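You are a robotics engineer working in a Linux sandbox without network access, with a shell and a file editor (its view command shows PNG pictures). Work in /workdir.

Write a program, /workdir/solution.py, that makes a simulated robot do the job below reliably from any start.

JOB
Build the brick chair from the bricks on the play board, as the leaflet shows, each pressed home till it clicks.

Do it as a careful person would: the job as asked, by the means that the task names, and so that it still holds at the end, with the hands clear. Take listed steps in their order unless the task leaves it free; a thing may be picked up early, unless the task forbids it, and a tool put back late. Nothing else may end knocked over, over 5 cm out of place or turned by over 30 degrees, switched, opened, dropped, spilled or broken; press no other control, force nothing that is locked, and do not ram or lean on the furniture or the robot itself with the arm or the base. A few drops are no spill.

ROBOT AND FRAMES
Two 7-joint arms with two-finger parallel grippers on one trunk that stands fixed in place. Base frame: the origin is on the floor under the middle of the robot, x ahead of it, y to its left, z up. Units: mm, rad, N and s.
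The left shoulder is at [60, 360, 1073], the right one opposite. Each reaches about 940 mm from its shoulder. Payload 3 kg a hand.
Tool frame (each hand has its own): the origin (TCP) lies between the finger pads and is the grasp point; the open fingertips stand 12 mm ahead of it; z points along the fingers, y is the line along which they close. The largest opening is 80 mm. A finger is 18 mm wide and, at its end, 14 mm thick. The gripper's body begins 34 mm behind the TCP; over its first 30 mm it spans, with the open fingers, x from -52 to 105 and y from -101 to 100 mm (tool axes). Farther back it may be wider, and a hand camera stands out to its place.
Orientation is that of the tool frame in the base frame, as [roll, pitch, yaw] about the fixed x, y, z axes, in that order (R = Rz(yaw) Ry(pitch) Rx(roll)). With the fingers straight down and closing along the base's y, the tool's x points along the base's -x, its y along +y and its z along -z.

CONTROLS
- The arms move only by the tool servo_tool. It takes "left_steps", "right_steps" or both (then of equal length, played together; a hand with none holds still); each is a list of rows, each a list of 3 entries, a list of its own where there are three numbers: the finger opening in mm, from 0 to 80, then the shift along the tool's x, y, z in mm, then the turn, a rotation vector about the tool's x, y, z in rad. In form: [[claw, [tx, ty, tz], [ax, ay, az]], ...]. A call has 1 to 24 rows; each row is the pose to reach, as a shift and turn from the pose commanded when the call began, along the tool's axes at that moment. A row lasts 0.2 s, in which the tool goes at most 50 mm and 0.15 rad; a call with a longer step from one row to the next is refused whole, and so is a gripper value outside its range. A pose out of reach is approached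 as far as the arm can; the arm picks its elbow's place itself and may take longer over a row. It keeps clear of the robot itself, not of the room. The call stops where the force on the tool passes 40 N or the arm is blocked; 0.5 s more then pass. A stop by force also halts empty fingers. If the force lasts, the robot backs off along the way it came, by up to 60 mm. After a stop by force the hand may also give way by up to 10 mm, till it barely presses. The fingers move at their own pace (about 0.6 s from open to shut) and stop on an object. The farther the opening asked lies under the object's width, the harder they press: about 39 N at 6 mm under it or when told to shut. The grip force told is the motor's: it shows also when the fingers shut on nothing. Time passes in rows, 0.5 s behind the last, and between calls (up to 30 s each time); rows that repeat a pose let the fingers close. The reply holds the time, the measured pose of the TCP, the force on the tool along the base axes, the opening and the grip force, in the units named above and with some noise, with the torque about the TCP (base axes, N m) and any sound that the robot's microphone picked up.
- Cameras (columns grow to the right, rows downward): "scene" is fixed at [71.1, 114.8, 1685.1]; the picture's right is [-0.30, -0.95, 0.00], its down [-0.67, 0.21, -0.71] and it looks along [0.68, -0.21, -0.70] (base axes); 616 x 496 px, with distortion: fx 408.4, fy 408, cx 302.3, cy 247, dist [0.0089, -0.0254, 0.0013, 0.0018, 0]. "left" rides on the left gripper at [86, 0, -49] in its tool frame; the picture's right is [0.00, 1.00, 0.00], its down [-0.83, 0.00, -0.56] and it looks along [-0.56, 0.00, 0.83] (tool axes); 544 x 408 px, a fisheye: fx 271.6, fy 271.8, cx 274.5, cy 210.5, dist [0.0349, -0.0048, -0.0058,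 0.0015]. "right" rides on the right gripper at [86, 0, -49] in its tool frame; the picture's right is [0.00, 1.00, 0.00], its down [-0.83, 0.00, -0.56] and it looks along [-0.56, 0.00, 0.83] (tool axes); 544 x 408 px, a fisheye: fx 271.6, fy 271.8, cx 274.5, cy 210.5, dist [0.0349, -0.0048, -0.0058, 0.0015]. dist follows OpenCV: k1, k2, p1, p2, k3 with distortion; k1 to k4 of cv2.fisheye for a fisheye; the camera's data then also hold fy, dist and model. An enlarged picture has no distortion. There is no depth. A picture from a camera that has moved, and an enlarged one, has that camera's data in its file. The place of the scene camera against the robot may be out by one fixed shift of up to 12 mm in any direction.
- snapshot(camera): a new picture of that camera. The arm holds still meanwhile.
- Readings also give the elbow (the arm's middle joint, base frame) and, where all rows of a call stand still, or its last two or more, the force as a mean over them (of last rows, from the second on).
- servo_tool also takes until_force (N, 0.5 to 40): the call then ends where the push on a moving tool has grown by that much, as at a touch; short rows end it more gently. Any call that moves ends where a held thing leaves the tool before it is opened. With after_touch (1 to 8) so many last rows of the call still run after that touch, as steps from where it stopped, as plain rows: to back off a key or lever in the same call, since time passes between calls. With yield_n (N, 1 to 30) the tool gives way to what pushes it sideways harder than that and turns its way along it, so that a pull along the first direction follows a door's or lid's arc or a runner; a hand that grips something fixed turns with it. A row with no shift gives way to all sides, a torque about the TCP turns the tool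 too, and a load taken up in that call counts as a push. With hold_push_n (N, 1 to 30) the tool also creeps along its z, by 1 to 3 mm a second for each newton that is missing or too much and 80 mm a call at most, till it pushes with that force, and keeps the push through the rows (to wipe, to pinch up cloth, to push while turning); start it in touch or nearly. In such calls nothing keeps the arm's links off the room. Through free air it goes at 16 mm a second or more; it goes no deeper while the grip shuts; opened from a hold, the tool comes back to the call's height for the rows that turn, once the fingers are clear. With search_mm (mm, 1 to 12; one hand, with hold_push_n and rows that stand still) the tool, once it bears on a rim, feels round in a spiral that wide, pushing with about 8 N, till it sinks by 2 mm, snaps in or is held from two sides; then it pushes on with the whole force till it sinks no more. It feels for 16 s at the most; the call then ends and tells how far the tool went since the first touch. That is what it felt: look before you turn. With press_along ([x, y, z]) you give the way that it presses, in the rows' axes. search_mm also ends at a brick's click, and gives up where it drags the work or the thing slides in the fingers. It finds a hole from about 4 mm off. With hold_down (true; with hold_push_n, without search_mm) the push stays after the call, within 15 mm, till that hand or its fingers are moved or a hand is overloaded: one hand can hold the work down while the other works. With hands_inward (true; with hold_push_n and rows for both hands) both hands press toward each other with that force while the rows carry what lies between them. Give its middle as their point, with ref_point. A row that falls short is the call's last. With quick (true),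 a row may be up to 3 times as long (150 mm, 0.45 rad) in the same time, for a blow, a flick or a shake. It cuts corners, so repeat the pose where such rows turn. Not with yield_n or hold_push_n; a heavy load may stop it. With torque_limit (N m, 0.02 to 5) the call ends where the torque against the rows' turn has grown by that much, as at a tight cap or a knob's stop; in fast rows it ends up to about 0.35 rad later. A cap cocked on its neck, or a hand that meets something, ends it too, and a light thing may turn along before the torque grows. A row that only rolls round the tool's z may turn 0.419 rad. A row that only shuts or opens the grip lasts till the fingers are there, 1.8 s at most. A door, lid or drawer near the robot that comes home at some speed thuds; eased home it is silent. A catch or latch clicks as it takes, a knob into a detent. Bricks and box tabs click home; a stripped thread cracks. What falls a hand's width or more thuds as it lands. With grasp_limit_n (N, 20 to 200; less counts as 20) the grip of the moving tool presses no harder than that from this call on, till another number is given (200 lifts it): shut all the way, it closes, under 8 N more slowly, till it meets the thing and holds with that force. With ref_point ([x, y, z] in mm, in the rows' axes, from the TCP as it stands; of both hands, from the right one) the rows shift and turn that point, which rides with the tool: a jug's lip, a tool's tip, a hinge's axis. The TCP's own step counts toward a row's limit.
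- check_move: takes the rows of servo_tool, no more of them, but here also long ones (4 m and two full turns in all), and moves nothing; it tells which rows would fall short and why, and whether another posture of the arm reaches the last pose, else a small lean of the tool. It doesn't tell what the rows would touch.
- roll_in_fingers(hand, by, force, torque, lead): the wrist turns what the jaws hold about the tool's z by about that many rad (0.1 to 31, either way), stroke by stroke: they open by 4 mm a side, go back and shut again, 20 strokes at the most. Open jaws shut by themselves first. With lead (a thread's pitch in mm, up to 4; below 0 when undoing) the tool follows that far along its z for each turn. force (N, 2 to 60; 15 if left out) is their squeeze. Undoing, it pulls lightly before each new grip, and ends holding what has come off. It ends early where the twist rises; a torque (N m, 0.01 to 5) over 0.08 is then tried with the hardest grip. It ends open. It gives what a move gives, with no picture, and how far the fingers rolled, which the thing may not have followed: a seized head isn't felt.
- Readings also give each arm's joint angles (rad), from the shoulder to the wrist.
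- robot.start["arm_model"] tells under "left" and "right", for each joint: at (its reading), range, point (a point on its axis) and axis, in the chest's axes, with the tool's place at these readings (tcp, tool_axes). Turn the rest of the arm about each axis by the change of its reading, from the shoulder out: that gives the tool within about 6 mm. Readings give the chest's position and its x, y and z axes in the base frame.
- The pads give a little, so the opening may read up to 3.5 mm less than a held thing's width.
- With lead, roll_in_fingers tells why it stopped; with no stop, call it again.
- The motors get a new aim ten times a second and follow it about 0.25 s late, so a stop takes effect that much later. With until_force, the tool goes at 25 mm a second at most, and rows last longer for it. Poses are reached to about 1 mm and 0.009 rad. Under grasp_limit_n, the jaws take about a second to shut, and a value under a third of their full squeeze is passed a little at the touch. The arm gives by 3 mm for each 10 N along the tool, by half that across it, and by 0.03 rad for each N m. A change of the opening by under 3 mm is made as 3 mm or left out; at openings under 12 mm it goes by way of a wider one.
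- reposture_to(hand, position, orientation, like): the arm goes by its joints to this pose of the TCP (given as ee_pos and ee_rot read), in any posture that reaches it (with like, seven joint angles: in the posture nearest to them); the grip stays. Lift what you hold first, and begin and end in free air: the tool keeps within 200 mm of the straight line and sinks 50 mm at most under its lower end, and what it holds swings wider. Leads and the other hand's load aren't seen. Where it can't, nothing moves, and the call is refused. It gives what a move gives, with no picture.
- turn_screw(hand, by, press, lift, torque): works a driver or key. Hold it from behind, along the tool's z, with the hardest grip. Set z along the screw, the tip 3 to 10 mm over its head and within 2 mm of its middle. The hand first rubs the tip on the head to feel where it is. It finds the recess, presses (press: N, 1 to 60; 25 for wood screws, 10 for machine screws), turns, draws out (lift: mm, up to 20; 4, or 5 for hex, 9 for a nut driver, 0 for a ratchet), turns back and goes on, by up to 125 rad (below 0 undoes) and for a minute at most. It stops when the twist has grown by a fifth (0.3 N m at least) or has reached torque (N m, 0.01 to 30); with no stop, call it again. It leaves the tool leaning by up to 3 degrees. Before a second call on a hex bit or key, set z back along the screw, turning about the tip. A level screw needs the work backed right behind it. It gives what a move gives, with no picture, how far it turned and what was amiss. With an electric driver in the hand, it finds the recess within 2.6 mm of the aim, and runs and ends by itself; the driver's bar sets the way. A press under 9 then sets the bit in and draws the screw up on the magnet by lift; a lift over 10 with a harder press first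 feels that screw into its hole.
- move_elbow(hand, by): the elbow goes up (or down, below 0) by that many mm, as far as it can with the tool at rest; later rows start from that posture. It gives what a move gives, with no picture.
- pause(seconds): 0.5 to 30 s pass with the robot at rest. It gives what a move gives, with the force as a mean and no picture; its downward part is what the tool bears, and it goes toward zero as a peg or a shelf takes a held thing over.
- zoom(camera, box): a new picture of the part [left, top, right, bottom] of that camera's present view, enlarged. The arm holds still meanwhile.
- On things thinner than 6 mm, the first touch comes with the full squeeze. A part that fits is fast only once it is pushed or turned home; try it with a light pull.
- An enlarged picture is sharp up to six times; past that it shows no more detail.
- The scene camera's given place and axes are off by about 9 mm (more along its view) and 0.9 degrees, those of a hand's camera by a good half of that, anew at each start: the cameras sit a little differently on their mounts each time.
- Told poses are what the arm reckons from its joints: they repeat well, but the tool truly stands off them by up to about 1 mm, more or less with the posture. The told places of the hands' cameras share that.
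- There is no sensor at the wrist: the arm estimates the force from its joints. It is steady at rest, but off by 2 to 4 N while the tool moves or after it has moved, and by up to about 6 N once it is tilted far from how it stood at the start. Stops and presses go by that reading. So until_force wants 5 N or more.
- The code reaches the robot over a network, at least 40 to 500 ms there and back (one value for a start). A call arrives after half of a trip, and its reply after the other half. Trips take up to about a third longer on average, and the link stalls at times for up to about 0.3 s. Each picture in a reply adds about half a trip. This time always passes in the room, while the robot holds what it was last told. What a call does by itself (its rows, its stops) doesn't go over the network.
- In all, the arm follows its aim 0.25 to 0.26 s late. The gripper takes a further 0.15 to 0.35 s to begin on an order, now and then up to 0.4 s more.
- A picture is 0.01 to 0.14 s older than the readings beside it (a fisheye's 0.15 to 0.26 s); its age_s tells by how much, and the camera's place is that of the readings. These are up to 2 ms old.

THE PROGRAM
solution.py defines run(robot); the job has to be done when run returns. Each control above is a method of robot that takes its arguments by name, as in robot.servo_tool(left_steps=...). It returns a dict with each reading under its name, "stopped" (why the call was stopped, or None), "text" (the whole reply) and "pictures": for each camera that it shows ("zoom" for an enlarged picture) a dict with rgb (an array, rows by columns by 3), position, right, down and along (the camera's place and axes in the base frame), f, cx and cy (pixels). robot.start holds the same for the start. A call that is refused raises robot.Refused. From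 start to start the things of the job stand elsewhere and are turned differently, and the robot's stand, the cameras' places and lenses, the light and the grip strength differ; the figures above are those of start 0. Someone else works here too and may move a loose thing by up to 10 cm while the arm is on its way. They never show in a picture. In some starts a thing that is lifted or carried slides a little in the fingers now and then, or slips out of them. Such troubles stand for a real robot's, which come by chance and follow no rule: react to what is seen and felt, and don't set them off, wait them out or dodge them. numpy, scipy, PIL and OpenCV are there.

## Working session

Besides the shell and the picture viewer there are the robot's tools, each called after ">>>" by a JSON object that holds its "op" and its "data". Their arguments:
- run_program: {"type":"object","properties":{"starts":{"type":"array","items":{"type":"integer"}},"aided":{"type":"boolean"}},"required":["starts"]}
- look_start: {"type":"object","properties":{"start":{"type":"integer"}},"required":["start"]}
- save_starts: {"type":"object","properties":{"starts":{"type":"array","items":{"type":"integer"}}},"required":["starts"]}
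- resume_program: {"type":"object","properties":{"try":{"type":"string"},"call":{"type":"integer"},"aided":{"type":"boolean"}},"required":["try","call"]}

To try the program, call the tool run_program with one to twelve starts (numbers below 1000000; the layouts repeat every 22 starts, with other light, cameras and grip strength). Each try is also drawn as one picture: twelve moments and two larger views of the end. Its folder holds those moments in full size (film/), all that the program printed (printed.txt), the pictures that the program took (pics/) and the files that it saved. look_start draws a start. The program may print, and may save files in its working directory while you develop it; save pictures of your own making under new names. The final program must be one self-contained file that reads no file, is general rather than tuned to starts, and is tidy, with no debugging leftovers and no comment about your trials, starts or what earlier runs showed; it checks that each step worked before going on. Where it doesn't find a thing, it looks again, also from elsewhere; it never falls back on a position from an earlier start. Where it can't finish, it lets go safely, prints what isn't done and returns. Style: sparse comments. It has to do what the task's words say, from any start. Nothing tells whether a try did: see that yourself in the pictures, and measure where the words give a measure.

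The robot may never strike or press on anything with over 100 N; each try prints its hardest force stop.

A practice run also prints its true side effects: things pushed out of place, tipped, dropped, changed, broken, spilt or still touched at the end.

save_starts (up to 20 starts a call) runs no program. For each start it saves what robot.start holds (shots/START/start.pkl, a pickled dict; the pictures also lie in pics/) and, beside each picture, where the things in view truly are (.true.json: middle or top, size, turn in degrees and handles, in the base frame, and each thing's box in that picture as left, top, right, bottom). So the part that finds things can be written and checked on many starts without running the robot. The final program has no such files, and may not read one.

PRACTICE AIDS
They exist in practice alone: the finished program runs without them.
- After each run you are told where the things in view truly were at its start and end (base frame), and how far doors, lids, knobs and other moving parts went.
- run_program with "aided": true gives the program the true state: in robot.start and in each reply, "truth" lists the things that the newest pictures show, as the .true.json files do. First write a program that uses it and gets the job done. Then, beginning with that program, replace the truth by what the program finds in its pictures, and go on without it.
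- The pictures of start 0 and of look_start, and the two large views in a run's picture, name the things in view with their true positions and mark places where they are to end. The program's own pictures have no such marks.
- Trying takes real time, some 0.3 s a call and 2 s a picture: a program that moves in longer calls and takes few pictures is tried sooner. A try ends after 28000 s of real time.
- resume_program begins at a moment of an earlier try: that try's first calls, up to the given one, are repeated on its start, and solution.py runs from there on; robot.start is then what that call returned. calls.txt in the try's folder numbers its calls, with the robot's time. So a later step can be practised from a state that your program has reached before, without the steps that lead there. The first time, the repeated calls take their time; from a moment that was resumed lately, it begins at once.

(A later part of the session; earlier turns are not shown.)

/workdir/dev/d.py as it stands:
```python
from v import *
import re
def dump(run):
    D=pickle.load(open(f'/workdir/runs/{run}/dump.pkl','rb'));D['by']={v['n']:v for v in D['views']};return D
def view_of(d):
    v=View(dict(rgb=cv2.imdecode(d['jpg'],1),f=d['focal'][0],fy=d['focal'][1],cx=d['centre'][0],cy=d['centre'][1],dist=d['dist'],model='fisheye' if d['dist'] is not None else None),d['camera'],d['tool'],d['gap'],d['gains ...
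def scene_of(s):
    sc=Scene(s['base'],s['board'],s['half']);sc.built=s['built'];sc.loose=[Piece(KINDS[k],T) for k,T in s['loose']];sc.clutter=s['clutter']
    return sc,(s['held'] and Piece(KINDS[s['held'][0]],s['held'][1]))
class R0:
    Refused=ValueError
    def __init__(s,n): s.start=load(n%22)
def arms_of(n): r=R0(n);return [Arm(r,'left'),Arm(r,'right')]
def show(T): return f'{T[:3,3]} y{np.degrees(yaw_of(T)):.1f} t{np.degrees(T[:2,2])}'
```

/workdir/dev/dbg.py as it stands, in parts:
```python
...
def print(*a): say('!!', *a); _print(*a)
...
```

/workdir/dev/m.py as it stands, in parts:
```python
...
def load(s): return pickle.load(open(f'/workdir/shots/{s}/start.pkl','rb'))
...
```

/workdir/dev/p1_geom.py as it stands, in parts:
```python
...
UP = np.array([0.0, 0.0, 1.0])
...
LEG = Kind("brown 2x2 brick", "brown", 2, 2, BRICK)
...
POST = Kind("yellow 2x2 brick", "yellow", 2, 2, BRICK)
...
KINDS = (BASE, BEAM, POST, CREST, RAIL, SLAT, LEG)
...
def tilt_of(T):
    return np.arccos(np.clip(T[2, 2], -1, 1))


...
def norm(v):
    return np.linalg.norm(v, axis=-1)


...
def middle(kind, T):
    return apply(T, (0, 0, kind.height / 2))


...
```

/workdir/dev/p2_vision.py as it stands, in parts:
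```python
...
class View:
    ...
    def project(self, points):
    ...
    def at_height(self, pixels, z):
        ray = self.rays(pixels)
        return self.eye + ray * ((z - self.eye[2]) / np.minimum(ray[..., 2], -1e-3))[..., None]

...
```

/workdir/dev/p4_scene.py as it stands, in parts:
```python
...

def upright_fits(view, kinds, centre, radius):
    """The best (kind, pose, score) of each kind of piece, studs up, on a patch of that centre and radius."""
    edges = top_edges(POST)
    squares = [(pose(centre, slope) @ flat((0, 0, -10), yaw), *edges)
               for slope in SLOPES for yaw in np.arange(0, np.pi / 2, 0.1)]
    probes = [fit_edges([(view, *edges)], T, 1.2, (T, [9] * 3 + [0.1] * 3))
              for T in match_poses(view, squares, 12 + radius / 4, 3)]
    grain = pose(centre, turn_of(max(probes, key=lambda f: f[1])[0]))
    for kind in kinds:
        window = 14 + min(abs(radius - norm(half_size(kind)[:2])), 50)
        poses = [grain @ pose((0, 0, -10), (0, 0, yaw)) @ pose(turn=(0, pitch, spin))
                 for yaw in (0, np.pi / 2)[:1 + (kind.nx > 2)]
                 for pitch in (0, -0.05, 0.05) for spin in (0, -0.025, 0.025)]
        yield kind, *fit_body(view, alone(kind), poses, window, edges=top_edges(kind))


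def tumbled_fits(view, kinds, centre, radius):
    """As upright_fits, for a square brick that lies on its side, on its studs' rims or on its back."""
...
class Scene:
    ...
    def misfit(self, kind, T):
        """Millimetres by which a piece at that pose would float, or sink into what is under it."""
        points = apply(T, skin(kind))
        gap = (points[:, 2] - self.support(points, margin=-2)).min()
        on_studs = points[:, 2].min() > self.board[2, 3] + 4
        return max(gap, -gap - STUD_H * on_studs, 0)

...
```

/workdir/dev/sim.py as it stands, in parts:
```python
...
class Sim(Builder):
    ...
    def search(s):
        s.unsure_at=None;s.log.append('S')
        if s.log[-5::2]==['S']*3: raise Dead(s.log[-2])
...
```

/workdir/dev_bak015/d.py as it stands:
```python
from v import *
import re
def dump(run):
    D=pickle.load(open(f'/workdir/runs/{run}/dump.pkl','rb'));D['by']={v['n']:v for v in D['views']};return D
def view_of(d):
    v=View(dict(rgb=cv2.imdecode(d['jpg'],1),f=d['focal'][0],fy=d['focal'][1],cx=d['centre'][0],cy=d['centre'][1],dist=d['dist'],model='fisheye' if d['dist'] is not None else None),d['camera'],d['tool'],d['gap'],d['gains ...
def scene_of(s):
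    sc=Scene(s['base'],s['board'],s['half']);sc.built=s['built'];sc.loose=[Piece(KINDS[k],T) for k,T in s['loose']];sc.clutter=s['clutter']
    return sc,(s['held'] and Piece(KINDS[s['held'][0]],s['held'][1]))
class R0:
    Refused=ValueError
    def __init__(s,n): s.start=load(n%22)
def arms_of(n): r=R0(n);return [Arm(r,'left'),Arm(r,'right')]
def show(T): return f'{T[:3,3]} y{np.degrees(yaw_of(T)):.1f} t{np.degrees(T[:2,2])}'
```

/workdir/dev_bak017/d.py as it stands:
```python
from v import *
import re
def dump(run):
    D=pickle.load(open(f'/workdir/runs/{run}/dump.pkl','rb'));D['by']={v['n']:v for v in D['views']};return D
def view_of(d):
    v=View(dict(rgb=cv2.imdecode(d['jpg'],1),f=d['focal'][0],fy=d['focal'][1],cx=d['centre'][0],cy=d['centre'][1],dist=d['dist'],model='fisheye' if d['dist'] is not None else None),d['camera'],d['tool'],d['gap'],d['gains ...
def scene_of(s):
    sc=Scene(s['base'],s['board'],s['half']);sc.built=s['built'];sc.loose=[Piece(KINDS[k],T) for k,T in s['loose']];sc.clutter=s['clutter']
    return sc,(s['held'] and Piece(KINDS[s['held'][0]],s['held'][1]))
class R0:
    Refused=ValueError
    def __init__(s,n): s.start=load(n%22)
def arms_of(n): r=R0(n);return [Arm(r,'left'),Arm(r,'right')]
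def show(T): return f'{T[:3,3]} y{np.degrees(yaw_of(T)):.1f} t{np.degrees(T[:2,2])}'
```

>>> {"op": "run_program", "data": {"starts": [66,57,59,60,62,67,68,65], "aided": true}}

```text
start 66: the program ran to its end; ended at 295 s after 167 calls; force stops 0; side effects: none; picture: runs/018_start66/film.png
truly, at the start (base frame, mm): green base plate middle [532.0, -51.0, 794.0], turned -27.0 degrees; brown two-by-two brick middle [658.0, -1.0, 801.0], turned -9.0 degrees; brown two-by-two brick middle [772.0, -174.0, 801.0], turned 124.0 degrees; brown two-by-two brick middle [648.0, 223.0, 801.0], turned 158.0 degrees; brown two-by-two brick middle [724.0, 178.0, 801.0], turned 64.0 degrees; yellow two-by-eight brick middle [844.0, -139.0, 801.0], turned 160.0 degrees; yellow two-by-eight brick middle [653.0, 87.0, 801.0], turned 133.0 degrees; red two-by-six building plate middle [556.0, 183.0, 794.0], turned 136.0 degrees; red two-by-six building plate middle [683.0, 136.0, 794.0], turned -42.0 degrees; yellow two-by-two brick middle [723.0, -76.0, 801.0], turned 82.0 degrees; yellow two-by-two brick middle [560.0, 330.0, 792.0], turned 141.0 degrees; orange two-by-six building plate middle [432.0, 65.0, 794.0], turned -45.0 degrees; yellow two-by-two brick middle [627.0, -203.0, 796.0], turned -116.0 degrees; yellow two-by-two brick middle [682.0, -129.0, 801.0], turned 79.0 degrees; orange two-by-six brick middle [448.0, 129.0, 801.0], turned -31.0 degrees; tennis ball middle [664.0, 378.0, 813.0], turned -45.0 degrees
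truly, at the end (base frame, mm): green base plate middle [532.0, -51.0, 794.0], turned -27.0 degrees; brown two-by-two brick middle [658.0, -1.0, 801.0], turned -9.0 degrees; brown two-by-two brick middle [876.0, -50.0, 805.0], turned 39.0 degrees; brown two-by-two brick middle [648.0, 223.0, 801.0], turned 158.0 degrees; brown two-by-two brick middle [724.0, 178.0, 801.0], turned 64.0 degrees; yellow two-by-eight brick middle [844.0, -139.0, 801.0], turned 160.0 degrees; yellow two-by-eight brick middle [653.0, 87.0, 801.0], turned 133.0 degrees; red two-by-six building plate middle [556.0, 183.0, 794.0], turned 136.0 degrees; red two-by-six building plate middle [683.0, 136.0, 794.0], turned -42.0 degrees; yellow two-by-two brick middle [723.0, -76.0, 801.0], turned 82.0 degrees; yellow two-by-two brick middle [560.0, 330.0, 792.0], turned 141.0 degrees; orange two-by-six building plate middle [432.0, 65.0, 794.0], turned -45.0 degrees; yellow two-by-two brick middle [627.0, -203.0, 796.0], turned -116.0 degrees; yellow two-by-two brick middle [682.0, -129.0, 801.0], turned 79.0 degrees; orange two-by-six brick middle [448.0, 129.0, 801.0], turned -31.0 degrees; charging stand middle [459.0, 601.0, 826.0], turned -45.0 degrees
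truly, parts that move: storage box left latch turns from 0 (shut) to 120 (open) degrees: -0 at the start, -0 to -0 on the way, -0 at the end
Trying again: the brown 2x2 brick is no longer between the fingers

start 57: the program ran to its end; ended at 675 s after 555 calls; force stops 0; side effects: none; picture: runs/018_start57/film.png
truly, at the start (base frame, mm): green base plate middle [624.0, -148.0, 794.0], turned 133.0 degrees; brown two-by-two brick middle [714.0, 174.0, 801.0], turned -154.0 degrees; brown two-by-two brick middle [824.0, -163.0, 801.0], turned 9.0 degrees; brown two-by-two brick middle [655.0, 288.0, 792.0], turned -76.0 degrees; brown two-by-two brick middle [865.0, -202.0, 801.0], turned 156.0 degrees; yellow two-by-eight brick middle [794.0, -293.0, 801.0], turned 41.0 degrees; yellow two-by-eight brick middle [622.0, 105.0, 801.0], turned -46.0 degrees; red two-by-six building plate middle [448.0, -21.0, 790.0], turned 128.0 degrees; red two-by-six building plate middle [755.0, 83.0, 794.0], turned 131.0 degrees; yellow two-by-two brick middle [683.0, -255.0, 792.0], turned 148.0 degrees; yellow two-by-two brick middle [692.0, -31.0, 801.0], turned -150.0 degrees; orange two-by-six building plate middle [579.0, -68.0, 794.0], turned 48.0 degrees; yellow two-by-two brick middle [751.0, -226.0, 801.0], turned -66.0 degrees; yellow two-by-two brick middle [802.0, 113.0, 801.0], turned 161.0 degrees; orange two-by-six brick middle [480.0, 59.0, 801.0], turned -52.0 degrees; tennis ball middle [747.0, 338.0, 813.0], turned -44.0 degrees
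truly, at the end (base frame, mm): green base plate middle [624.0, -148.0, 794.0], turned 133.0 degrees; brown two-by-two brick middle [698.0, 175.0, 801.0], turned 60.0 degrees; brown two-by-two brick middle [824.0, -163.0, 801.0], turned 9.0 degrees; brown two-by-two brick middle [655.0, 288.0, 792.0], turned -76.0 degrees; brown two-by-two brick middle [865.0, -202.0, 801.0], turned 156.0 degrees; yellow two-by-eight brick middle [794.0, -293.0, 801.0], turned 41.0 degrees; yellow two-by-eight brick middle [622.0, 105.0, 801.0], turned -46.0 degrees; red two-by-six building plate middle [448.0, -21.0, 790.0], turned 128.0 degrees; red two-by-six building plate middle [755.0, 83.0, 794.0], turned 131.0 degrees; yellow two-by-two brick middle [683.0, -255.0, 792.0], turned 148.0 degrees; yellow two-by-two brick middle [554.0, 0.0, 801.0], turned -120.0 degrees; orange two-by-six building plate middle [579.0, -68.0, 794.0], turned 48.0 degrees; yellow two-by-two brick middle [751.0, -226.0, 801.0], turned -66.0 degrees; yellow two-by-two brick middle [802.0, 113.0, 801.0], turned 161.0 degrees; orange two-by-six brick middle [480.0, 59.0, 801.0], turned -52.0 degrees; charging stand middle [530.0, 531.0, 826.0], turned -45.0 degrees

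start 59: the program ran to its end; ended at 776 s after 491 calls; force stops 0; side effects: none; picture: runs/018_start59/film.png
truly, at the start (base frame, mm): green base plate middle [641.0, 77.0, 794.0], turned -92.0 degrees; brown two-by-two brick middle [636.0, 352.0, 801.0], turned 131.0 degrees; brown two-by-two brick middle [816.0, 215.0, 801.0], turned 74.0 degrees; brown two-by-two brick middle [522.0, 286.0, 797.0], turned -135.0 degrees; brown two-by-two brick middle [815.0, -41.0, 801.0], turned 25.0 degrees; yellow two-by-eight brick middle [864.0, 22.0, 801.0], turned 133.0 degrees; yellow two-by-eight brick middle [713.0, 170.0, 801.0], turned 133.0 degrees; red two-by-six building plate middle [466.0, 147.0, 794.0], turned -73.0 degrees; red two-by-six building plate middle [775.0, 314.0, 791.0], turned 136.0 degrees; yellow two-by-two brick middle [697.0, -122.0, 797.0], turned 104.0 degrees; yellow two-by-two brick middle [628.0, 253.0, 801.0], turned -25.0 degrees; orange two-by-six building plate middle [687.0, -48.0, 794.0], turned -136.0 degrees; yellow two-by-two brick middle [884.0, 87.0, 801.0], turned -118.0 degrees; yellow two-by-two brick middle [757.0, -92.0, 801.0], turned -144.0 degrees; orange two-by-six brick middle [533.0, 187.0, 801.0], turned -46.0 degrees; tennis ball middle [737.0, 478.0, 813.0], turned -35.0 degrees
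truly, at the end (base frame, mm): green base plate middle [641.0, 77.0, 794.0], turned -92.0 degrees; brown two-by-two brick middle [733.0, 272.0, 801.0], turned 30.0 degrees; brown two-by-two brick middle [816.0, 215.0, 801.0], turned 74.0 degrees; brown two-by-two brick middle [522.0, 286.0, 797.0], turned -135.0 degrees; brown two-by-two brick middle [815.0, -41.0, 801.0], turned 25.0 degrees; yellow two-by-eight brick middle [864.0, 22.0, 801.0], turned 133.0 degrees; yellow two-by-eight brick middle [779.0, 111.0, 801.0], turned 90.0 degrees; red two-by-six building plate middle [466.0, 147.0, 794.0], turned -73.0 degrees; red two-by-six building plate middle [775.0, 314.0, 791.0], turned 136.0 degrees; yellow two-by-two brick middle [697.0, -122.0, 797.0], turned 104.0 degrees; yellow two-by-two brick middle [628.0, 253.0, 801.0], turned -25.0 degrees; orange two-by-six building plate middle [687.0, -48.0, 794.0], turned -136.0 degrees; yellow two-by-two brick middle [884.0, 87.0, 801.0], turned -118.0 degrees; yellow two-by-two brick middle [601.0, 187.0, 801.0], turned -178.0 degrees; orange two-by-six brick middle [534.0, 187.0, 801.0], turned -46.0 degrees
Trying again: the yellow 2x2 brick is no longer between the fingers

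start 60: the program ran to its end; ended at 504 s after 328 calls; force stops 0; side effects: none; picture: runs/018_start60/film.png
truly, at the start (base frame, mm): green base plate middle [655.0, -21.0, 794.0], turned -44.0 degrees; brown two-by-two brick middle [742.0, 250.0, 801.0], turned 113.0 degrees; brown two-by-two brick middle [813.0, -174.0, 801.0], turned -91.0 degrees; brown two-by-two brick middle [648.0, 93.0, 801.0], turned -86.0 degrees; brown two-by-two brick middle [748.0, -231.0, 798.0], turned 15.0 degrees; yellow two-by-eight brick middle [865.0, -40.0, 801.0], turned 134.0 degrees; yellow two-by-eight brick middle [712.0, 105.0, 801.0], turned 134.0 degrees; red two-by-six building plate middle [652.0, 231.0, 794.0], turned 111.0 degrees; red two-by-six building plate middle [817.0, 179.0, 794.0], turned 174.0 degrees; yellow two-by-two brick middle [889.0, -154.0, 798.0], turned -16.0 degrees; yellow two-by-two brick middle [448.0, 149.0, 797.0], turned -2.0 degrees; orange two-by-six building plate middle [468.0, 66.0, 794.0], turned 16.0 degrees; yellow two-by-two brick middle [640.0, 342.0, 797.0], turned 46.0 degrees; yellow two-by-two brick middle [831.0, -111.0, 801.0], turned 27.0 degrees; orange two-by-six brick middle [532.0, 119.0, 801.0], turned -45.0 degrees; play board middle [720.0, 48.0, 784.0], turned -44.0 degrees
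truly, at the end (base frame, mm): green base plate middle [655.0, -21.0, 794.0], turned -44.0 degrees; brown two-by-two brick middle [607.0, 170.0, 801.0], turned -119.0 degrees; brown two-by-two brick middle [813.0, -174.0, 801.0], turned -91.0 degrees; brown two-by-two brick middle [648.0, 93.0, 801.0], turned -86.0 degrees; brown two-by-two brick middle [748.0, -231.0, 798.0], turned 15.0 degrees; yellow two-by-eight brick middle [865.0, -40.0, 801.0], turned 134.0 degrees; yellow two-by-eight brick middle [712.0, 105.0, 801.0], turned 134.0 degrees; red two-by-six building plate middle [652.0, 231.0, 794.0], turned 111.0 degrees; red two-by-six building plate middle [818.0, 180.0, 794.0], turned 175.0 degrees; yellow two-by-two brick middle [889.0, -154.0, 798.0], turned -16.0 degrees; yellow two-by-two brick middle [665.0, -95.0, 805.0], turned -94.0 degrees; orange two-by-six building plate middle [468.0, 66.0, 794.0], turned 16.0 degrees; yellow two-by-two brick middle [640.0, 342.0, 797.0], turned 46.0 degrees; yellow two-by-two brick middle [701.0, -59.0, 806.0], turned -174.0 degrees; orange two-by-six brick middle [532.0, 119.0, 801.0], turned -45.0 degrees; charging stand middle [530.0, 601.0, 826.0], turned -45.0 degrees
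truly, parts that move: scale tare button slides from 0 (shut) to 2 (open) mm: -0 at the start, -0 to -0 on the way, -0 at the end

start 62: the program ran to its end; ended at 810 s after 615 calls; force stops 0; side effects: none; picture: runs/018_start62/film.png
truly, at the start (base frame, mm): green base plate middle [664.0, 74.0, 794.0], turned 142.0 degrees; brown two-by-two brick middle [422.0, 182.0, 801.0], turned -52.0 degrees; brown two-by-two brick middle [774.0, -32.0, 801.0], turned -83.0 degrees; brown two-by-two brick middle [767.0, 199.0, 801.0], turned 75.0 degrees; brown two-by-two brick middle [846.0, -49.0, 801.0], turned -16.0 degrees; yellow two-by-eight brick middle [900.0, 133.0, 801.0], turned -116.0 degrees; yellow two-by-eight brick middle [696.0, 178.0, 801.0], turned 136.0 degrees; red two-by-six building plate middle [619.0, 326.0, 794.0], turned 35.0 degrees; red two-by-six building plate middle [726.0, 292.0, 794.0], turned -131.0 degrees; yellow two-by-two brick middle [653.0, -59.0, 801.0], turned 166.0 degrees; yellow two-by-two brick middle [579.0, 235.0, 801.0], turned -149.0 degrees; orange two-by-six building plate middle [471.0, 116.0, 794.0], turned 72.0 degrees; yellow two-by-two brick middle [877.0, 9.0, 801.0], turned -10.0 degrees; yellow two-by-two brick middle [787.0, -105.0, 801.0], turned -131.0 degrees; orange two-by-six brick middle [516.0, 189.0, 801.0], turned -44.0 degrees; play board middle [706.0, 122.0, 784.0], turned -43.0 degrees
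truly, at the end (base frame, mm): green base plate middle [664.0, 74.0, 794.0], turned 142.0 degrees; brown two-by-two brick middle [575.0, 103.0, 801.0], turned 90.0 degrees; brown two-by-two brick middle [774.0, -32.0, 801.0], turned -83.0 degrees; brown two-by-two brick middle [767.0, 199.0, 801.0], turned 75.0 degrees; brown two-by-two brick middle [846.0, -49.0, 801.0], turned -16.0 degrees; yellow two-by-eight brick middle [900.0, 133.0, 801.0], turned -116.0 degrees; yellow two-by-eight brick middle [696.0, 178.0, 801.0], turned 135.0 degrees; red two-by-six building plate middle [619.0, 326.0, 794.0], turned 35.0 degrees; red two-by-six building plate middle [726.0, 292.0, 794.0], turned -131.0 degrees; yellow two-by-two brick middle [676.0, -55.0, 801.0], turned -2.0 degrees; yellow two-by-two brick middle [579.0, 235.0, 801.0], turned -149.0 degrees; orange two-by-six building plate middle [471.0, 116.0, 794.0], turned 72.0 degrees; yellow two-by-two brick middle [877.0, 9.0, 801.0], turned -10.0 degrees; yellow two-by-two brick middle [787.0, -105.0, 801.0], turned -131.0 degrees; orange two-by-six brick middle [515.0, 189.0, 801.0], turned -46.0 degrees

start 67: the program ran to its end; ended at 856 s after 525 calls; force stops 0; side effects: none; picture: runs/018_start67/film.png
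truly, at the start (base frame, mm): green base plate middle [491.0, 61.0, 794.0], turned -92.0 degrees; brown two-by-two brick middle [599.0, 82.0, 801.0], turned 147.0 degrees; brown two-by-two brick middle [552.0, -34.0, 801.0], turned -134.0 degrees; brown two-by-two brick middle [645.0, -9.0, 801.0], turned -150.0 degrees; brown two-by-two brick middle [671.0, 87.0, 801.0], turned 74.0 degrees; yellow two-by-eight brick middle [547.0, -191.0, 801.0], turned 86.0 degrees; yellow two-by-eight brick middle [529.0, 162.0, 801.0], turned 1.0 degrees; red two-by-six building plate middle [625.0, 241.0, 794.0], turned 89.0 degrees; red two-by-six building plate middle [684.0, 185.0, 794.0], turned 90.0 degrees; yellow two-by-two brick middle [393.0, -121.0, 796.0], turned -84.0 degrees; yellow two-by-two brick middle [410.0, 283.0, 797.0], turned 20.0 degrees; orange two-by-six building plate middle [678.0, 338.0, 785.0], turned 0.0 degrees; yellow two-by-two brick middle [774.0, 155.0, 797.0], turned -103.0 degrees; yellow two-by-two brick middle [629.0, -157.0, 801.0], turned -168.0 degrees; orange two-by-six brick middle [550.0, 300.0, 801.0], turned 75.0 degrees; storage box left latch middle [769.0, -236.0, 926.0], turned to -0.0 degrees (shut 0.0, open 120.0)
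truly, at the end (base frame, mm): green base plate middle [491.0, 61.0, 794.0], turned -92.0 degrees; brown two-by-two brick middle [620.0, -85.0, 801.0], turned 0.0 degrees; brown two-by-two brick middle [552.0, -34.0, 801.0], turned -134.0 degrees; brown two-by-two brick middle [646.0, -9.0, 801.0], turned -150.0 degrees; brown two-by-two brick middle [695.0, -78.0, 801.0], turned 90.0 degrees; yellow two-by-eight brick middle [547.0, -191.0, 801.0], turned 86.0 degrees; yellow two-by-eight brick middle [529.0, 162.0, 801.0], turned 1.0 degrees; red two-by-six building plate middle [625.0, 241.0, 794.0], turned 89.0 degrees; red two-by-six building plate middle [684.0, 185.0, 794.0], turned 90.0 degrees; yellow two-by-two brick middle [393.0, -121.0, 796.0], turned -84.0 degrees; yellow two-by-two brick middle [410.0, 283.0, 797.0], turned 20.0 degrees; orange two-by-six building plate middle [678.0, 338.0, 785.0], turned 0.0 degrees; yellow two-by-two brick middle [775.0, 154.0, 797.0], turned -103.0 degrees; yellow two-by-two brick middle [509.0, -93.0, 801.0], turned 131.0 degrees; orange two-by-six brick middle [550.0, 300.0, 801.0], turned 75.0 degrees
truly, parts that move: storage box left latch turns from 0 (shut) to 120 (open) degrees: -0 at the start, -0 to -0 on the way, -0 at the end
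Trying again: the yellow 2x2 brick is not where it was seen

start 68: the program ran to its end; ended at 717 s after 431 calls; force stops 0; side effects: none; picture: runs/018_start68/film.png
truly, at the start (base frame, mm): green base plate middle [620.0, -69.0, 794.0], turned -44.0 degrees; brown two-by-two brick middle [568.0, -3.0, 801.0], turned 112.0 degrees; brown two-by-two brick middle [753.0, -102.0, 801.0], turned 71.0 degrees; brown two-by-two brick middle [552.0, 257.0, 792.0], turned -144.0 degrees; brown two-by-two brick middle [816.0, -184.0, 801.0], turned 61.0 degrees; yellow two-by-eight brick middle [855.0, -115.0, 801.0], turned -32.0 degrees; yellow two-by-eight brick middle [640.0, 216.0, 801.0], turned 5.0 degrees; red two-by-six building plate middle [577.0, 150.0, 794.0], turned 137.0 degrees; red two-by-six building plate middle [742.0, 141.0, 794.0], turned 12.0 degrees; yellow two-by-two brick middle [745.0, -232.0, 801.0], turned -43.0 degrees; yellow two-by-two brick middle [604.0, 41.0, 801.0], turned 177.0 degrees; orange two-by-six building plate middle [423.0, 86.0, 794.0], turned -52.0 degrees; yellow two-by-two brick middle [708.0, -154.0, 801.0], turned 50.0 degrees; yellow two-by-two brick middle [806.0, -256.0, 797.0], turned 121.0 degrees; orange two-by-six brick middle [500.0, 129.0, 801.0], turned 168.0 degrees; tennis ball middle [694.0, 331.0, 813.0], turned -32.0 degrees
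truly, at the end (base frame, mm): green base plate middle [620.0, -69.0, 794.0], turned -44.0 degrees; brown two-by-two brick middle [732.0, -11.0, 801.0], turned -60.0 degrees; brown two-by-two brick middle [753.0, -102.0, 801.0], turned 71.0 degrees; brown two-by-two brick middle [552.0, 257.0, 792.0], turned -144.0 degrees; brown two-by-two brick middle [816.0, -184.0, 801.0], turned 61.0 degrees; yellow two-by-eight brick middle [855.0, -115.0, 801.0], turned -32.0 degrees; yellow two-by-eight brick middle [640.0, 216.0, 801.0], turned 5.0 degrees; red two-by-six building plate middle [577.0, 150.0, 794.0], turned 137.0 degrees; red two-by-six building plate middle [742.0, 141.0, 794.0], turned 12.0 degrees; yellow two-by-two brick middle [745.0, -232.0, 801.0], turned -43.0 degrees; yellow two-by-two brick middle [480.0, 12.0, 801.0], turned 90.0 degrees; orange two-by-six building plate middle [423.0, 86.0, 794.0], turned -52.0 degrees; yellow two-by-two brick middle [583.0, 35.0, 801.0], turned 0.0 degrees; yellow two-by-two brick middle [806.0, -256.0, 797.0], turned 121.0 degrees; orange two-by-six brick middle [500.0, 131.0, 801.0], turned 171.0 degrees; charging stand middle [495.0, 566.0, 826.0], turned -45.0 degrees
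Trying again: the brown 2x2 brick is no longer between the fingers
Trying again: the yellow 2x2 brick is no longer between the fingers

start 65: the program ran to its end; ended at 598 s after 506 calls; force stops 0; side effects: none; picture: runs/018_start65/film.png
truly, at the start (base frame, mm): green base plate middle [655.0, -167.0, 794.0], turned -45.0 degrees; brown two-by-two brick middle [785.0, 102.0, 797.0], turned -95.0 degrees; brown two-by-two brick middle [689.0, -333.0, 796.0], turned 130.0 degrees; brown two-by-two brick middle [815.0, 36.0, 801.0], turned 10.0 degrees; brown two-by-two brick middle [777.0, -363.0, 801.0], turned 32.0 degrees; yellow two-by-eight brick middle [874.0, -100.0, 801.0], turned 31.0 degrees; yellow two-by-eight brick middle [713.0, -42.0, 801.0], turned 133.0 degrees; red two-by-six building plate middle [597.0, 125.0, 794.0], turned -135.0 degrees; red two-by-six building plate middle [675.0, 88.0, 794.0], turned 26.0 degrees; yellow two-by-two brick middle [837.0, -325.0, 801.0], turned -40.0 degrees; yellow two-by-two brick middle [784.0, -29.0, 801.0], turned 141.0 degrees; orange two-by-six building plate middle [455.0, -90.0, 792.0], turned 97.0 degrees; yellow two-by-two brick middle [623.0, -61.0, 801.0], turned -16.0 degrees; yellow two-by-two brick middle [671.0, -271.0, 801.0], turned -31.0 degrees; orange two-by-six brick middle [534.0, -25.0, 801.0], turned -46.0 degrees; play board middle [721.0, -99.0, 784.0], turned -45.0 degrees
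truly, at the end (base frame, mm): green base plate middle [655.0, -167.0, 794.0], turned -45.0 degrees; brown two-by-two brick middle [785.0, 102.0, 797.0], turned -95.0 degrees; brown two-by-two brick middle [689.0, -333.0, 796.0], turned 130.0 degrees; brown two-by-two brick middle [815.0, 36.0, 801.0], turned 10.0 degrees; brown two-by-two brick middle [745.0, -255.0, 805.0], turned -41.0 degrees; yellow two-by-eight brick middle [874.0, -100.0, 801.0], turned 31.0 degrees; yellow two-by-eight brick middle [713.0, -42.0, 801.0], turned 133.0 degrees; red two-by-six building plate middle [597.0, 125.0, 794.0], turned -135.0 degrees; red two-by-six building plate middle [675.0, 88.0, 794.0], turned 26.0 degrees; yellow two-by-two brick middle [795.0, -199.0, 801.0], turned 60.0 degrees; yellow two-by-two brick middle [784.0, -29.0, 801.0], turned 141.0 degrees; orange two-by-six building plate middle [455.0, -90.0, 792.0], turned 97.0 degrees; yellow two-by-two brick middle [655.0, -68.0, 801.0], turned -44.0 degrees; yellow two-by-two brick middle [671.0, -271.0, 801.0], turned -31.0 degrees; orange two-by-six brick middle [534.0, -25.0, 801.0], turned -46.0 degrees; charging stand middle [530.0, 460.0, 826.0], turned -45.0 degrees
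truly, parts that move: scale tare button slides from 0 (shut) to 2 (open) mm: -0 at the start, -0 to -0 on the way, -0 at the end
Trying again: the brown 2x2 brick is not where it was seen
Trying again: the brown 2x2 brick is not where it was seen
Trying again: the brown 2x2 brick is not where it was seen
Trying again: the brown 2x2 brick is not where it was seen
Trying again: the brown 2x2 brick is not where it was seen
Trying again: the brown 2x2 brick is not where it was seen
Trying again: the brown 2x2 brick is not where it was seen
```

```bash
cd /workdir/dev; cat > lg.py <<'E'
import sys,re,numpy as np
for run in sys.argv[1:]:
    out=[];last=''
    for l in open(f'/workdir/runs/{run}/log.txt'):
        w=l.split()
        if l.startswith('> pick'):
            m=re.search(r'G\((\w+) (\w+) \w+ \[([^]]*)\] y\S+ t\[([^]]*)\] (\w+) cost (\d+).*lean \[([^]]*)\]',l);t=np.array(m[4].split(),float);ln=np.hypot(*np.array(m[7].split(),float))
            out.append(f'pick:{m[1][0]}{m[2][-1]}{m[5][0]}(c{m[6]},lean{ln:.0f})')
        elif l.startswith('> '): out.append({'search':'S','lay_down':'lay','mount':'M','press_home':'p','lift_off':'^','finish_part':'F'+w[3].strip(',') if len(w)>3 else '','clear_away':'','survey':''}.get(w[1],w[1]))
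        elif l.startswith('!!'): out.append('['+l[3:].strip().replace('Trying again: ','')[:70]+']')
        elif l.startswith(('END','Trace')): out.append(l.strip())
    s=' '.join(o for o in out if o);s=re.sub(r'( S){3,}',lambda m:f' S*{len(m[0])//2}',s)
    print(run,s,'\n')
E
python3 lg.py $(cd ../runs; ls -d 018_*)
```

```text
018_start57 S S pick:b2l(c1,lean1) TUMBLE S pick:b2r(c232,lean21) lay S pick:b2r(c214,lean38) lay S pick:b2r(c226,lean25) lay S pick:b2r(c140,lean28) lay S pick:b2r(c83,lean26) TUMBLE S pick:b2r(c88,lean22) TUMBLE S pick:b2r(c230,lean29) lay S pick:b2l(c154,lean16) lay S pick:b2l(c86,lean26) lay ALL pick:y2l(c1,lean0) TUMBLE S pick:y2r(c225,lean25) lay S pick:y2r(c122,lean42) lay S pick:y2r(c64,lean40) lay ALL pick:b2l(c1,lean0) lay ALL END built 1 cpu 112 wall 979 

018_start59 S pick:b2l(c1,lean1) TUMBLE S pick:b2l(c90,lean26) lay ALL pick:y2r(c1,lean0) TUMBLE S pick:y2l(c169,lean32) [the yellow 2x2 brick is no longer between the fingers] S pick:y2l(c115,lean9) lay ALL pick:y2l(c4,lean1) TUMBLE S pick:y2l(c219,lean38) lay S pick:y2l(c227,lean25) lay S pick:y2l(c220,lean38) lay S pick:y2l(c211,lean43) lay S pick:y2l(c85,lean31) TUMBLE S pick:y2l(c224,lean24) TUMBLE S pick:y8l(c1,lean0) lay pick:y2l(c211,lean39) lay S pick:y2l(c214,lean38) lay S pick:y2l(c210,lean38) lay S END built 1 cpu 108 wall 975 

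018_start60 S pick:b2l(c1,lean1) TUMBLE S pick:b2r(c78,lean35) TUMBLE S pick:b2l(c115,lean3) lay S pick:b2l(c103,lean17) lay ALL pick:y2r(c10,lean14) TUMBLE S pick:y2r(c92,lean17) lay ALL pick:y2r(c1,lean0) TUMBLE S pick:y2r(c11,lean9) TUMBLE S ALL pick:b2l(c2,lean0) TUMBLE S pick:b2r(c84,lean26) lay ALL END built 1 cpu 66 wall 664 

018_start62 S pick:b2l(c2,lean1) TUMBLE S pick:b2l(c233,lean29) lay S pick:b2l(c213,lean38) lay S pick:b2l(c216,lean34) lay S pick:b2l(c215,lean38) lay S pick:b2l(c217,lean33) TUMBLE S pick:b2r(c230,lean25) lay S pick:b2r(c138,lean28) lay S pick:b2r(c84,lean26) lay ALL pick:y2r(c0,lean0) TUMBLE S pick:y2r(c232,lean34) TUMBLE S pick:y2r(c222,lean34) lay S pick:y2r(c221,lean38) lay S pick:y2l(c221,lean38) lay S pick:y2l(c221,lean38) TUMBLE S pick:y2l(c229,lean29) TUMBLE S pick:y2l(c89,lean27) lay ALL END built 1 cpu 121 wall 1115 

018_start65 S pick:b2r(c1,lean1) TUMBLE S pick:b2r(c217,lean40) [the brown 2x2 brick is not where it was seen] S ALL pick:y2l(c2,lean0) S ALL pick:y2r(c1,lean0) TUMBLE S pick:y2r(c221,lean38) lay S pick:y2r(c103,lean13) lay ALL pick:b2r(c5,lean14) [the brown 2x2 brick is not where it was seen] S pick:b2l(c76,lean31) [the brown 2x2 brick is not where it was seen] S pick:b2l(c91,lean29) [the brown 2x2 brick is not where it was seen] S pick:b2r(c6,lean15) [the brown 2x2 brick is not where it was seen] S pick:b2r(c236,lean28) [the brown 2x2 brick is not where it was seen] S S pick:b2r(c227,lean29) [the brown 2x2 brick is not where it was seen] S pick:b2r(c205,lean40) lay S END built 1 cpu 125 wall 809 

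018_start66 S pick:b2r(c1,lean0) TUMBLE S pick:b2r(c234,lean24) lay S pick:b2l(c156,lean16) lay [the brown 2x2 brick is no longer between the fingers] S slide slide slide slide slide slide slide slide slide slide slide slide slide slide slide slide slide slide slide slide slide slide slide slide slide slide slide slide slide slide slide slide slide slide slide slide slide slide slide slide slide slide slide slide slide slide slide slide slide slide slide slide slide slide slide END built 1 cpu 69 wall 431 

018_start67 S pick:b2r(c1,lean1) TUMBLE S pick:b2r(c67,lean40) TUMBLE S pick:b2r(c222,lean29) lay S pick:b2l(c223,lean25) lay S pick:b2r(c89,lean22) lay ALL pick:y2l(c0,lean0) TUMBLE S pick:y2r(c213,lean38) lay S pick:y2r(c209,lean38) lay S pick:y2l(c207,lean38) lay S pick:y2r(c220,lean34) [the yellow 2x2 brick is not where it was seen] S pick:y2l(c213,lean33) lay S pick:y2l(c90,lean19) TUMBLE S ALL pick:b2r(c1,lean1) TUMBLE S pick:b2r(c216,lean43) lay S pick:b2r(c225,lean24) lay S pick:b2r(c139,lean28) lay S pick:b2r(c81,lean26) lay ALL END built 1 cpu 129 wall 1089 

018_start68 S pick:b2l(c1,lean1) S pick:b2r(c233,lean23) [the brown 2x2 brick is no longer between the fingers] S pick:b2l(c211,lean43) lay S pick:b2r(c88,lean31) lay ALL pick:y2l(c1,lean1) TUMBLE S pick:y2l(c202,lean43) lay S pick:y2l(c85,lean27) lay ALL pick:y2r(c0,lean0) TUMBLE S pick:y2r(c213,lean39) lay S pick:y2l(c211,lean39) lay S pick:y2l(c211,lean39) lay S pick:y2l(c212,lean39) lay [the yellow 2x2 brick is no longer between the fingers] S pick:y2l(c80,lean26) lay ALL END built 1 cpu 114 wall 931 
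```

```bash
cd /workdir/dev; export OMP_NUM_THREADS=1; cat > t35.py <<'E'
from d import *
# collect zooms that show a tumbled brick
cases=[]
for r in sorted(glob.glob('/workdir/runs/018_start*')):
    run=r.split('/')[-1];D=dump(run)
    calls={}
    for l in open(r+'/log.txt'):
        m=re.match(r'   fit #(\d+) (\w+)',l)
        if m: calls.setdefault(int(m[1]),m[2])
    for d in D['views']:
        if d['dist'] is not None or not d['truth'] or not d['state'] or calls.get(d['n']) not in('upright_fits','locate'): continue
        v=view_of(d)
        for t in d['truth']:
            if 'two-by-two' in t['name'] and norm(v.project(np.array(t['centre']))-v.size/2)<v.size.min()*.22:
                cases.append((run,calls[d['n']],t,d))
pickle.dump(cases,open('/tmp/cases.pkl','wb'))
print(len(cases),Counter((c[1],c[2]['name'][0],round(c[2]['tilt']/45)*45) for c in cases))
E
python3 t35.py; cat > t36.py <<'E'
from d import *
import v as vv
cases=[c for c in pickle.load(open('/tmp/cases.pkl','rb')) if c[1]=='upright_fits']
rng=np.random.default_rng(0);bad=[];R=[]
for i,(run,_,t,d) in enumerate(cases):
    if t['tilt']<50 and i%6: continue
    v=view_of(d);sc,_=scene_of(d['state']);kind=LEG if 'brown' in t['name'] else POST;c=np.array(t['centre'],float)
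    centre=v.at_height(v.size/2,sc.board[2,3]+10)+2*UP
    u=max(upright_fits(v,[kind],centre,24),key=lambda f:f[2]);w=max(tumbled_fits(v,[kind],centre,24),key=lambda f:f[2])
    f=lambda x:(round(x[2],2),round(np.degrees(tilt_of(x[1]))),round(norm(middle(kind,x[1])-c)),round(sc.misfit(kind,x[1])))
    R.append((t['tilt'],kind.name[0],run[-2:],d['n'],f(u),f(w)))
for r in sorted(R): 
    if r[0]<50 or r[4][0]>.5 or r[5][0]<.7 or abs(r[5][1]-r[0])>8 or r[5][2]>6: print(*[str(x).replace('np.float64','') for x in r])
print(len(R))
E
python3 t36.py
```

```text
320 Counter({('upright_fits', 'b', 0): 38, ('locate', 'y', 180): 38, ('upright_fits', 'y', 0): 34, ('locate', 'b', 180): 32, ('upright_fits', 'b', 180): 29, ('upright_fits', 'y', 180): 27, ('locate', 'y', 0): 22, ('locate', 'b', 90): 21, ('locate', 'b', 0): 20, ('upright_fits', 'b', 90): 15, ('locate', 'y', 90): 13, ('locate', 'b', 135): 10, ('upright_fits', 'y', 90): 9, ('upright_fits', 'b', 135): 5, ('locate', 'y', 135): 3, ('upright_fits', 'y', 135): 3, ('upright_fits', 'y', 45): 1})
0 b 57 63 ((0.76), 1, 4, 2) ((0.56), 131, 21, 1)
0 b 59 62 ((0.77), 1, 4, 0) ((0.57), 179, 4, 5)
0 b 62 61 ((0.84), 0, 4, 0) ((0.6), 179, 3, 4)
0 y 57 55 ((0.88), 0, 2, 3) ((0.67), 180, 2, 2)
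0 y 66 56 ((0.85), 0, 3, 1) ((0.64), 180, 4, 6)
0 y 66 68 ((0.86), 1, 0, 1) ((0.64), 179, 1, 2)
0 y 68 57 ((0.85), 0, 4, 0) ((0.63), 180, 4, 4)
14 b 65 64 ((0.76), 14, 2, 2) ((0.5), 130, 33, 5)
14 y 60 67 ((0.84), 14, 3, 1) ((0.46), 172, 4, 3)
18 b 65 331 ((0.8), 17, 2, 2) ((0.61), 91, 24, 10)
18 b 65 372 ((0.8), 17, 5, 1) ((0.51), 137, 14, 8)
18 y 60 57 ((0.84), 18, 6, 1) ((0.47), 133, 7, 10)
18 y 67 73 ((0.85), 17, 1, 1) ((0.5), 175, 4, 2)
19 y 60 276 ((0.88), 19, 2, 5) ((0.55), 90, 10, 7)
19 y 67 57 ((0.77), 20, 4, 1) ((0.48), 130, 25, 4)
90 y 68 390 ((0.32), 9, 26, 19) ((0.69), 90, 2, 0)
147 y 60 253 ((0.43), 16, 28, 13) ((0.56), 139, 3, 8)
166 b 65 106 ((0.44), 8, 2, 0) ((0.76), 177, 1, 10)
166 b 65 117 ((0.54), 14, 2, 1) ((0.72), 173, 2, 8)
166 b 65 231 ((0.51), 15, 2, 1) ((0.63), 171, 2, 8)
166 b 65 342 ((0.5), 15, 1, 1) ((0.65), 173, 1, 8)
166 b 65 349 ((0.51), 14, 2, 0) ((0.68), 179, 4, 8)
166 b 65 360 ((0.51), 15, 1, 1) ((0.63), 173, 1, 8)
166 b 65 366 ((0.44), 9, 1, 3) ((0.73), 179, 1, 5)
166 b 65 465 ((0.53), 14, 2, 0) ((0.53), 174, 6, 0)
176 b 68 101 ((0.54), 4, 2, 0) ((0.84), 176, 2, 9)
180 b 57 134 ((0.52), 0, 2, 6) ((0.85), 180, 2, 2)
180 b 57 190 ((0.56), 0, 3, 7) ((0.88), 180, 3, 3)
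180 b 62 151 ((0.51), 1, 2, 4) ((0.91), 180, 2, 0)
180 b 62 180 ((0.52), 1, 2, 4) ((0.91), 179, 2, 0)
180 b 62 272 ((0.53), 0, 2, 5) ((0.92), 180, 2, 1)
180 b 66 95 ((0.51), 1, 2, 2) ((0.88), 179, 2, 2)
180 b 67 121 ((0.53), 0, 2, 3) ((0.88), 180, 2, 1)
180 b 67 147 ((0.54), 1, 2, 3) ((0.89), 179, 3, 2)
180 b 67 446 ((0.53), 0, 3, 3) ((0.88), 180, 3, 1)
180 b 68 120 ((0.6), 1, 3, 4) ((0.94), 180, 3, 0)
180 y 57 422 ((0.54), 1, 2, 6) ((0.88), 180, 2, 2)
180 y 59 207 ((0.51), 0, 4, 4) ((0.92), 180, 4, 1)
180 y 59 356 ((0.53), 1, 4, 3) ((0.91), 180, 3, 1)
180 y 59 429 ((0.53), 0, 3, 3) ((0.9), 180, 3, 1)
180 y 59 489 ((0.52), 0, 3, 3) ((0.88), 180, 3, 0)
180 y 62 399 ((0.52), 1, 4, 4) ((0.89), 180, 4, 0)
180 y 62 456 ((0.54), 0, 4, 4) ((0.92), 180, 3, 0)
180 y 62 485 ((0.54), 1, 3, 4) ((0.91), 180, 3, 0)
180 y 62 514 ((0.54), 0, 3, 5) ((0.91), 180, 3, 1)
180 y 62 546 ((0.54), 0, 2, 4) ((0.92), 180, 2, 0)
180 y 62 569 ((0.52), 0, 2, 5) ((0.91), 180, 2, 1)
180 y 67 233 ((0.54), 0, 2, 4) ((0.91), 180, 2, 0)
180 y 67 264 ((0.53), 0, 2, 3) ((0.9), 180, 2, 1)
180 y 67 292 ((0.55), 0, 2, 2) ((0.92), 180, 2, 1)
180 y 67 322 ((0.54), 0, 2, 3) ((0.91), 180, 2, 1)
180 y 68 284 ((0.53), 0, 3, 5) ((0.89), 180, 3, 0)
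180 y 68 312 ((0.54), 0, 3, 5) ((0.92), 180, 3, 1)
180 y 68 342 ((0.54), 0, 1, 5) ((0.9), 180, 1, 0)
180 y 68 370 ((0.57), 0, 1, 4) ((0.92), 179, 1, 0)
103
```

```bash
cd /workdir/dev; export OMP_NUM_THREADS=1; python3 - <<'E'
from d import *
D=dump('018_start60')
for k,T in D['state']['loose']:
    if KINDS[k] is POST: print(show(T),round(np.degrees(tilt_of(T))))
T={tuple(t['centre']):t for v in D['views'][-12:] if v['truth'] for t in v['truth'] if 'yellow two-by-two' in t['name']}
for t in T.values(): print(t)
E
grep -n -E '^> |fit.*yellow 2x2' ../runs/018_start60/log.txt | sed -n '/TUMBLE yellow/,$p' | cut -c1-150 | sed -n 18,75p
```

```text
[ 889.69 -152.78  783.09] y72.1 t[ 12.44 -12.12] 18
[644.19 338.78 786.38] y46.8 t[-15.69  13.91] 21
[666.63 -90.81 799.22] y85.6 t[ -2.29 -30.91] 33
[700.44 -54.82 795.43] y5.9 t[  6.15 -17.42] 19
{'name': 'yellow two-by-two brick', 'centre': [889.0, -154.0, 798.0], 'size': [32.0, 32.0, 23.0], 'yaw': -16.0, 'tilt': 18, 'foot_top_z': [780.0, 815.0]}
{'name': 'yellow two-by-two brick', 'centre': [665.0, -95.0, 805.0], 'size': [32.0, 32.0, 23.0], 'yaw': -94.0, 'tilt': 147, 'foot_top_z': [787.0, 824.0]}
{'name': 'yellow two-by-two brick', 'centre': [640.0, 342.0, 797.0], 'size': [32.0, 32.0, 23.0], 'yaw': 46.0, 'tilt': 22, 'foot_top_z': [780.0, 814.0]}
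{'name': 'yellow two-by-two brick', 'centre': [701.0, -59.0, 806.0], 'size': [32.0, 32.0, 23.0], 'yaw': -174.0, 'tilt': 19, 'foot_top_z': [789.0, 823.0]}
198:> pick [built 1, cpu 52] G(yellow 2x2 brick [ 730.47 -109.82  790.22] y30.3 t[0.13 0.15] right cost 1 open 46 direct False lean [-0.15  0.13] spar
200:   fit #220 locate yellow 2x2 brick+0 w10 s=0.89 [ 731.6  -108.93  789.44] y30.2 t[ 0.03 -0.04] d[ 1.13  0.89 -0.78]
205:   fit #227 measure_held yellow 2x2 brick+0 w4 s=0.83 [ 731.87 -108.1   829.68] y30.4 t[0.21 0.17] d[0.4  0.24 0.78]
222:> TUMBLE yellow 2x2 brick 1.29 83
224:> search [built 1, cpu 54]
230:   fit #253 upright_fits yellow 2x2 brick+0 w16 s=0.51 [666.63 -90.81 799.22] y85.6 t[ -2.29 -30.91] d[-4.09 -2.58  9.  ]
231:   fit #253 tumbled_fits yellow 2x2 brick+0 w3 s=0.35 [ 666.23 -100.71  814.27] y77.9 t[-1.79  4.92] d[-0.44  0.15  2.75]
232:   fit #253 tumbled_fits yellow 2x2 brick+0 w3 s=0.38 [ 666.18 -100.75  814.44] y168.1 t[-1.71  5.52] d[-0.48  0.11  2.92]
233:   fit #253 tumbled_fits yellow 2x2 brick+0 w3 s=0.38 [ 666.18 -100.75  814.46] y-102.1 t[-1.71  5.54] d[-0.49  0.11  2.93]
234:   fit #253 tumbled_fits yellow 2x2 brick+0 w3 s=0.35 [ 666.24 -100.7   814.23] y-12.0 t[-1.83  4.67] d[-0.42  0.16  2.71]
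235:   fit #253 tumbled_fits yellow 2x2 brick+0 w3 s=0.56 [ 665.74 -102.42  814.62] y-92.4 t[ 3.14 37.32] d[-1.68 -0.11  6.3 ]
236:> clear_away [built 1, cpu 56] yellow 2x2 brick [ 833.99 -112.24  785.85] y27.5 t[-0.02  0.11]
237:> pick [built 1, cpu 56] G(yellow 2x2 brick [ 833.99 -112.24  785.85] y27.5 t[-0.02  0.11] right cost 11 open 46 direct False lean [ 3.85 -7.64] s
239:   fit #257 locate yellow 2x2 brick+0 w10 s=0.91 [ 832.61 -110.47  790.03] y27.5 t[0.2  0.13] d[-1.38  1.77  4.19]
244:   fit #264 measure_held yellow 2x2 brick+0 w4 s=0.80 [ 833.63 -111.37  830.4 ] y27.6 t[0.29 0.36] d[0.75 0.37 0.79]
247:> TUMBLE yellow 2x2 brick 1.25 93
249:> search [built 1, cpu 56]
255:   fit #276 upright_fits yellow 2x2 brick+0 w15 s=0.89 [700.44 -54.82 795.43] y5.9 t[  6.15 -17.42] d[-0.39  0.55  5.68]
256:> ALL UPRIGHT
257:> clear_away [built 1, cpu 58] brown 2x2 brick [789.69 131.24 789.45] y-90.0 t[ 0.03 -0.17]
258:> pick [built 1, cpu 58] G(brown 2x2 brick [789.69 131.24 789.45] y-90.0 t[ 0.03 -0.17] left cost 2 open 46 direct False lean [0.17 0.03] spare 39
269:> TUMBLE brown 2x2 brick 1.04 79
271:> search [built 1, cpu 58]
282:> clear_away [built 1, cpu 60] brown 2x2 brick [617.2  152.89 803.26] y146.0 t[-50.73  26.62]
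283:> pick [built 1, cpu 61] G(brown 2x2 brick [617.2  152.89 803.26] y146.0 t[-50.73  26.62] right cost 84 open 46 direct False lean [-12.05 -23.01] 
293:> lay_down [built 1, cpu 61]
302:> ALL UPRIGHT
```

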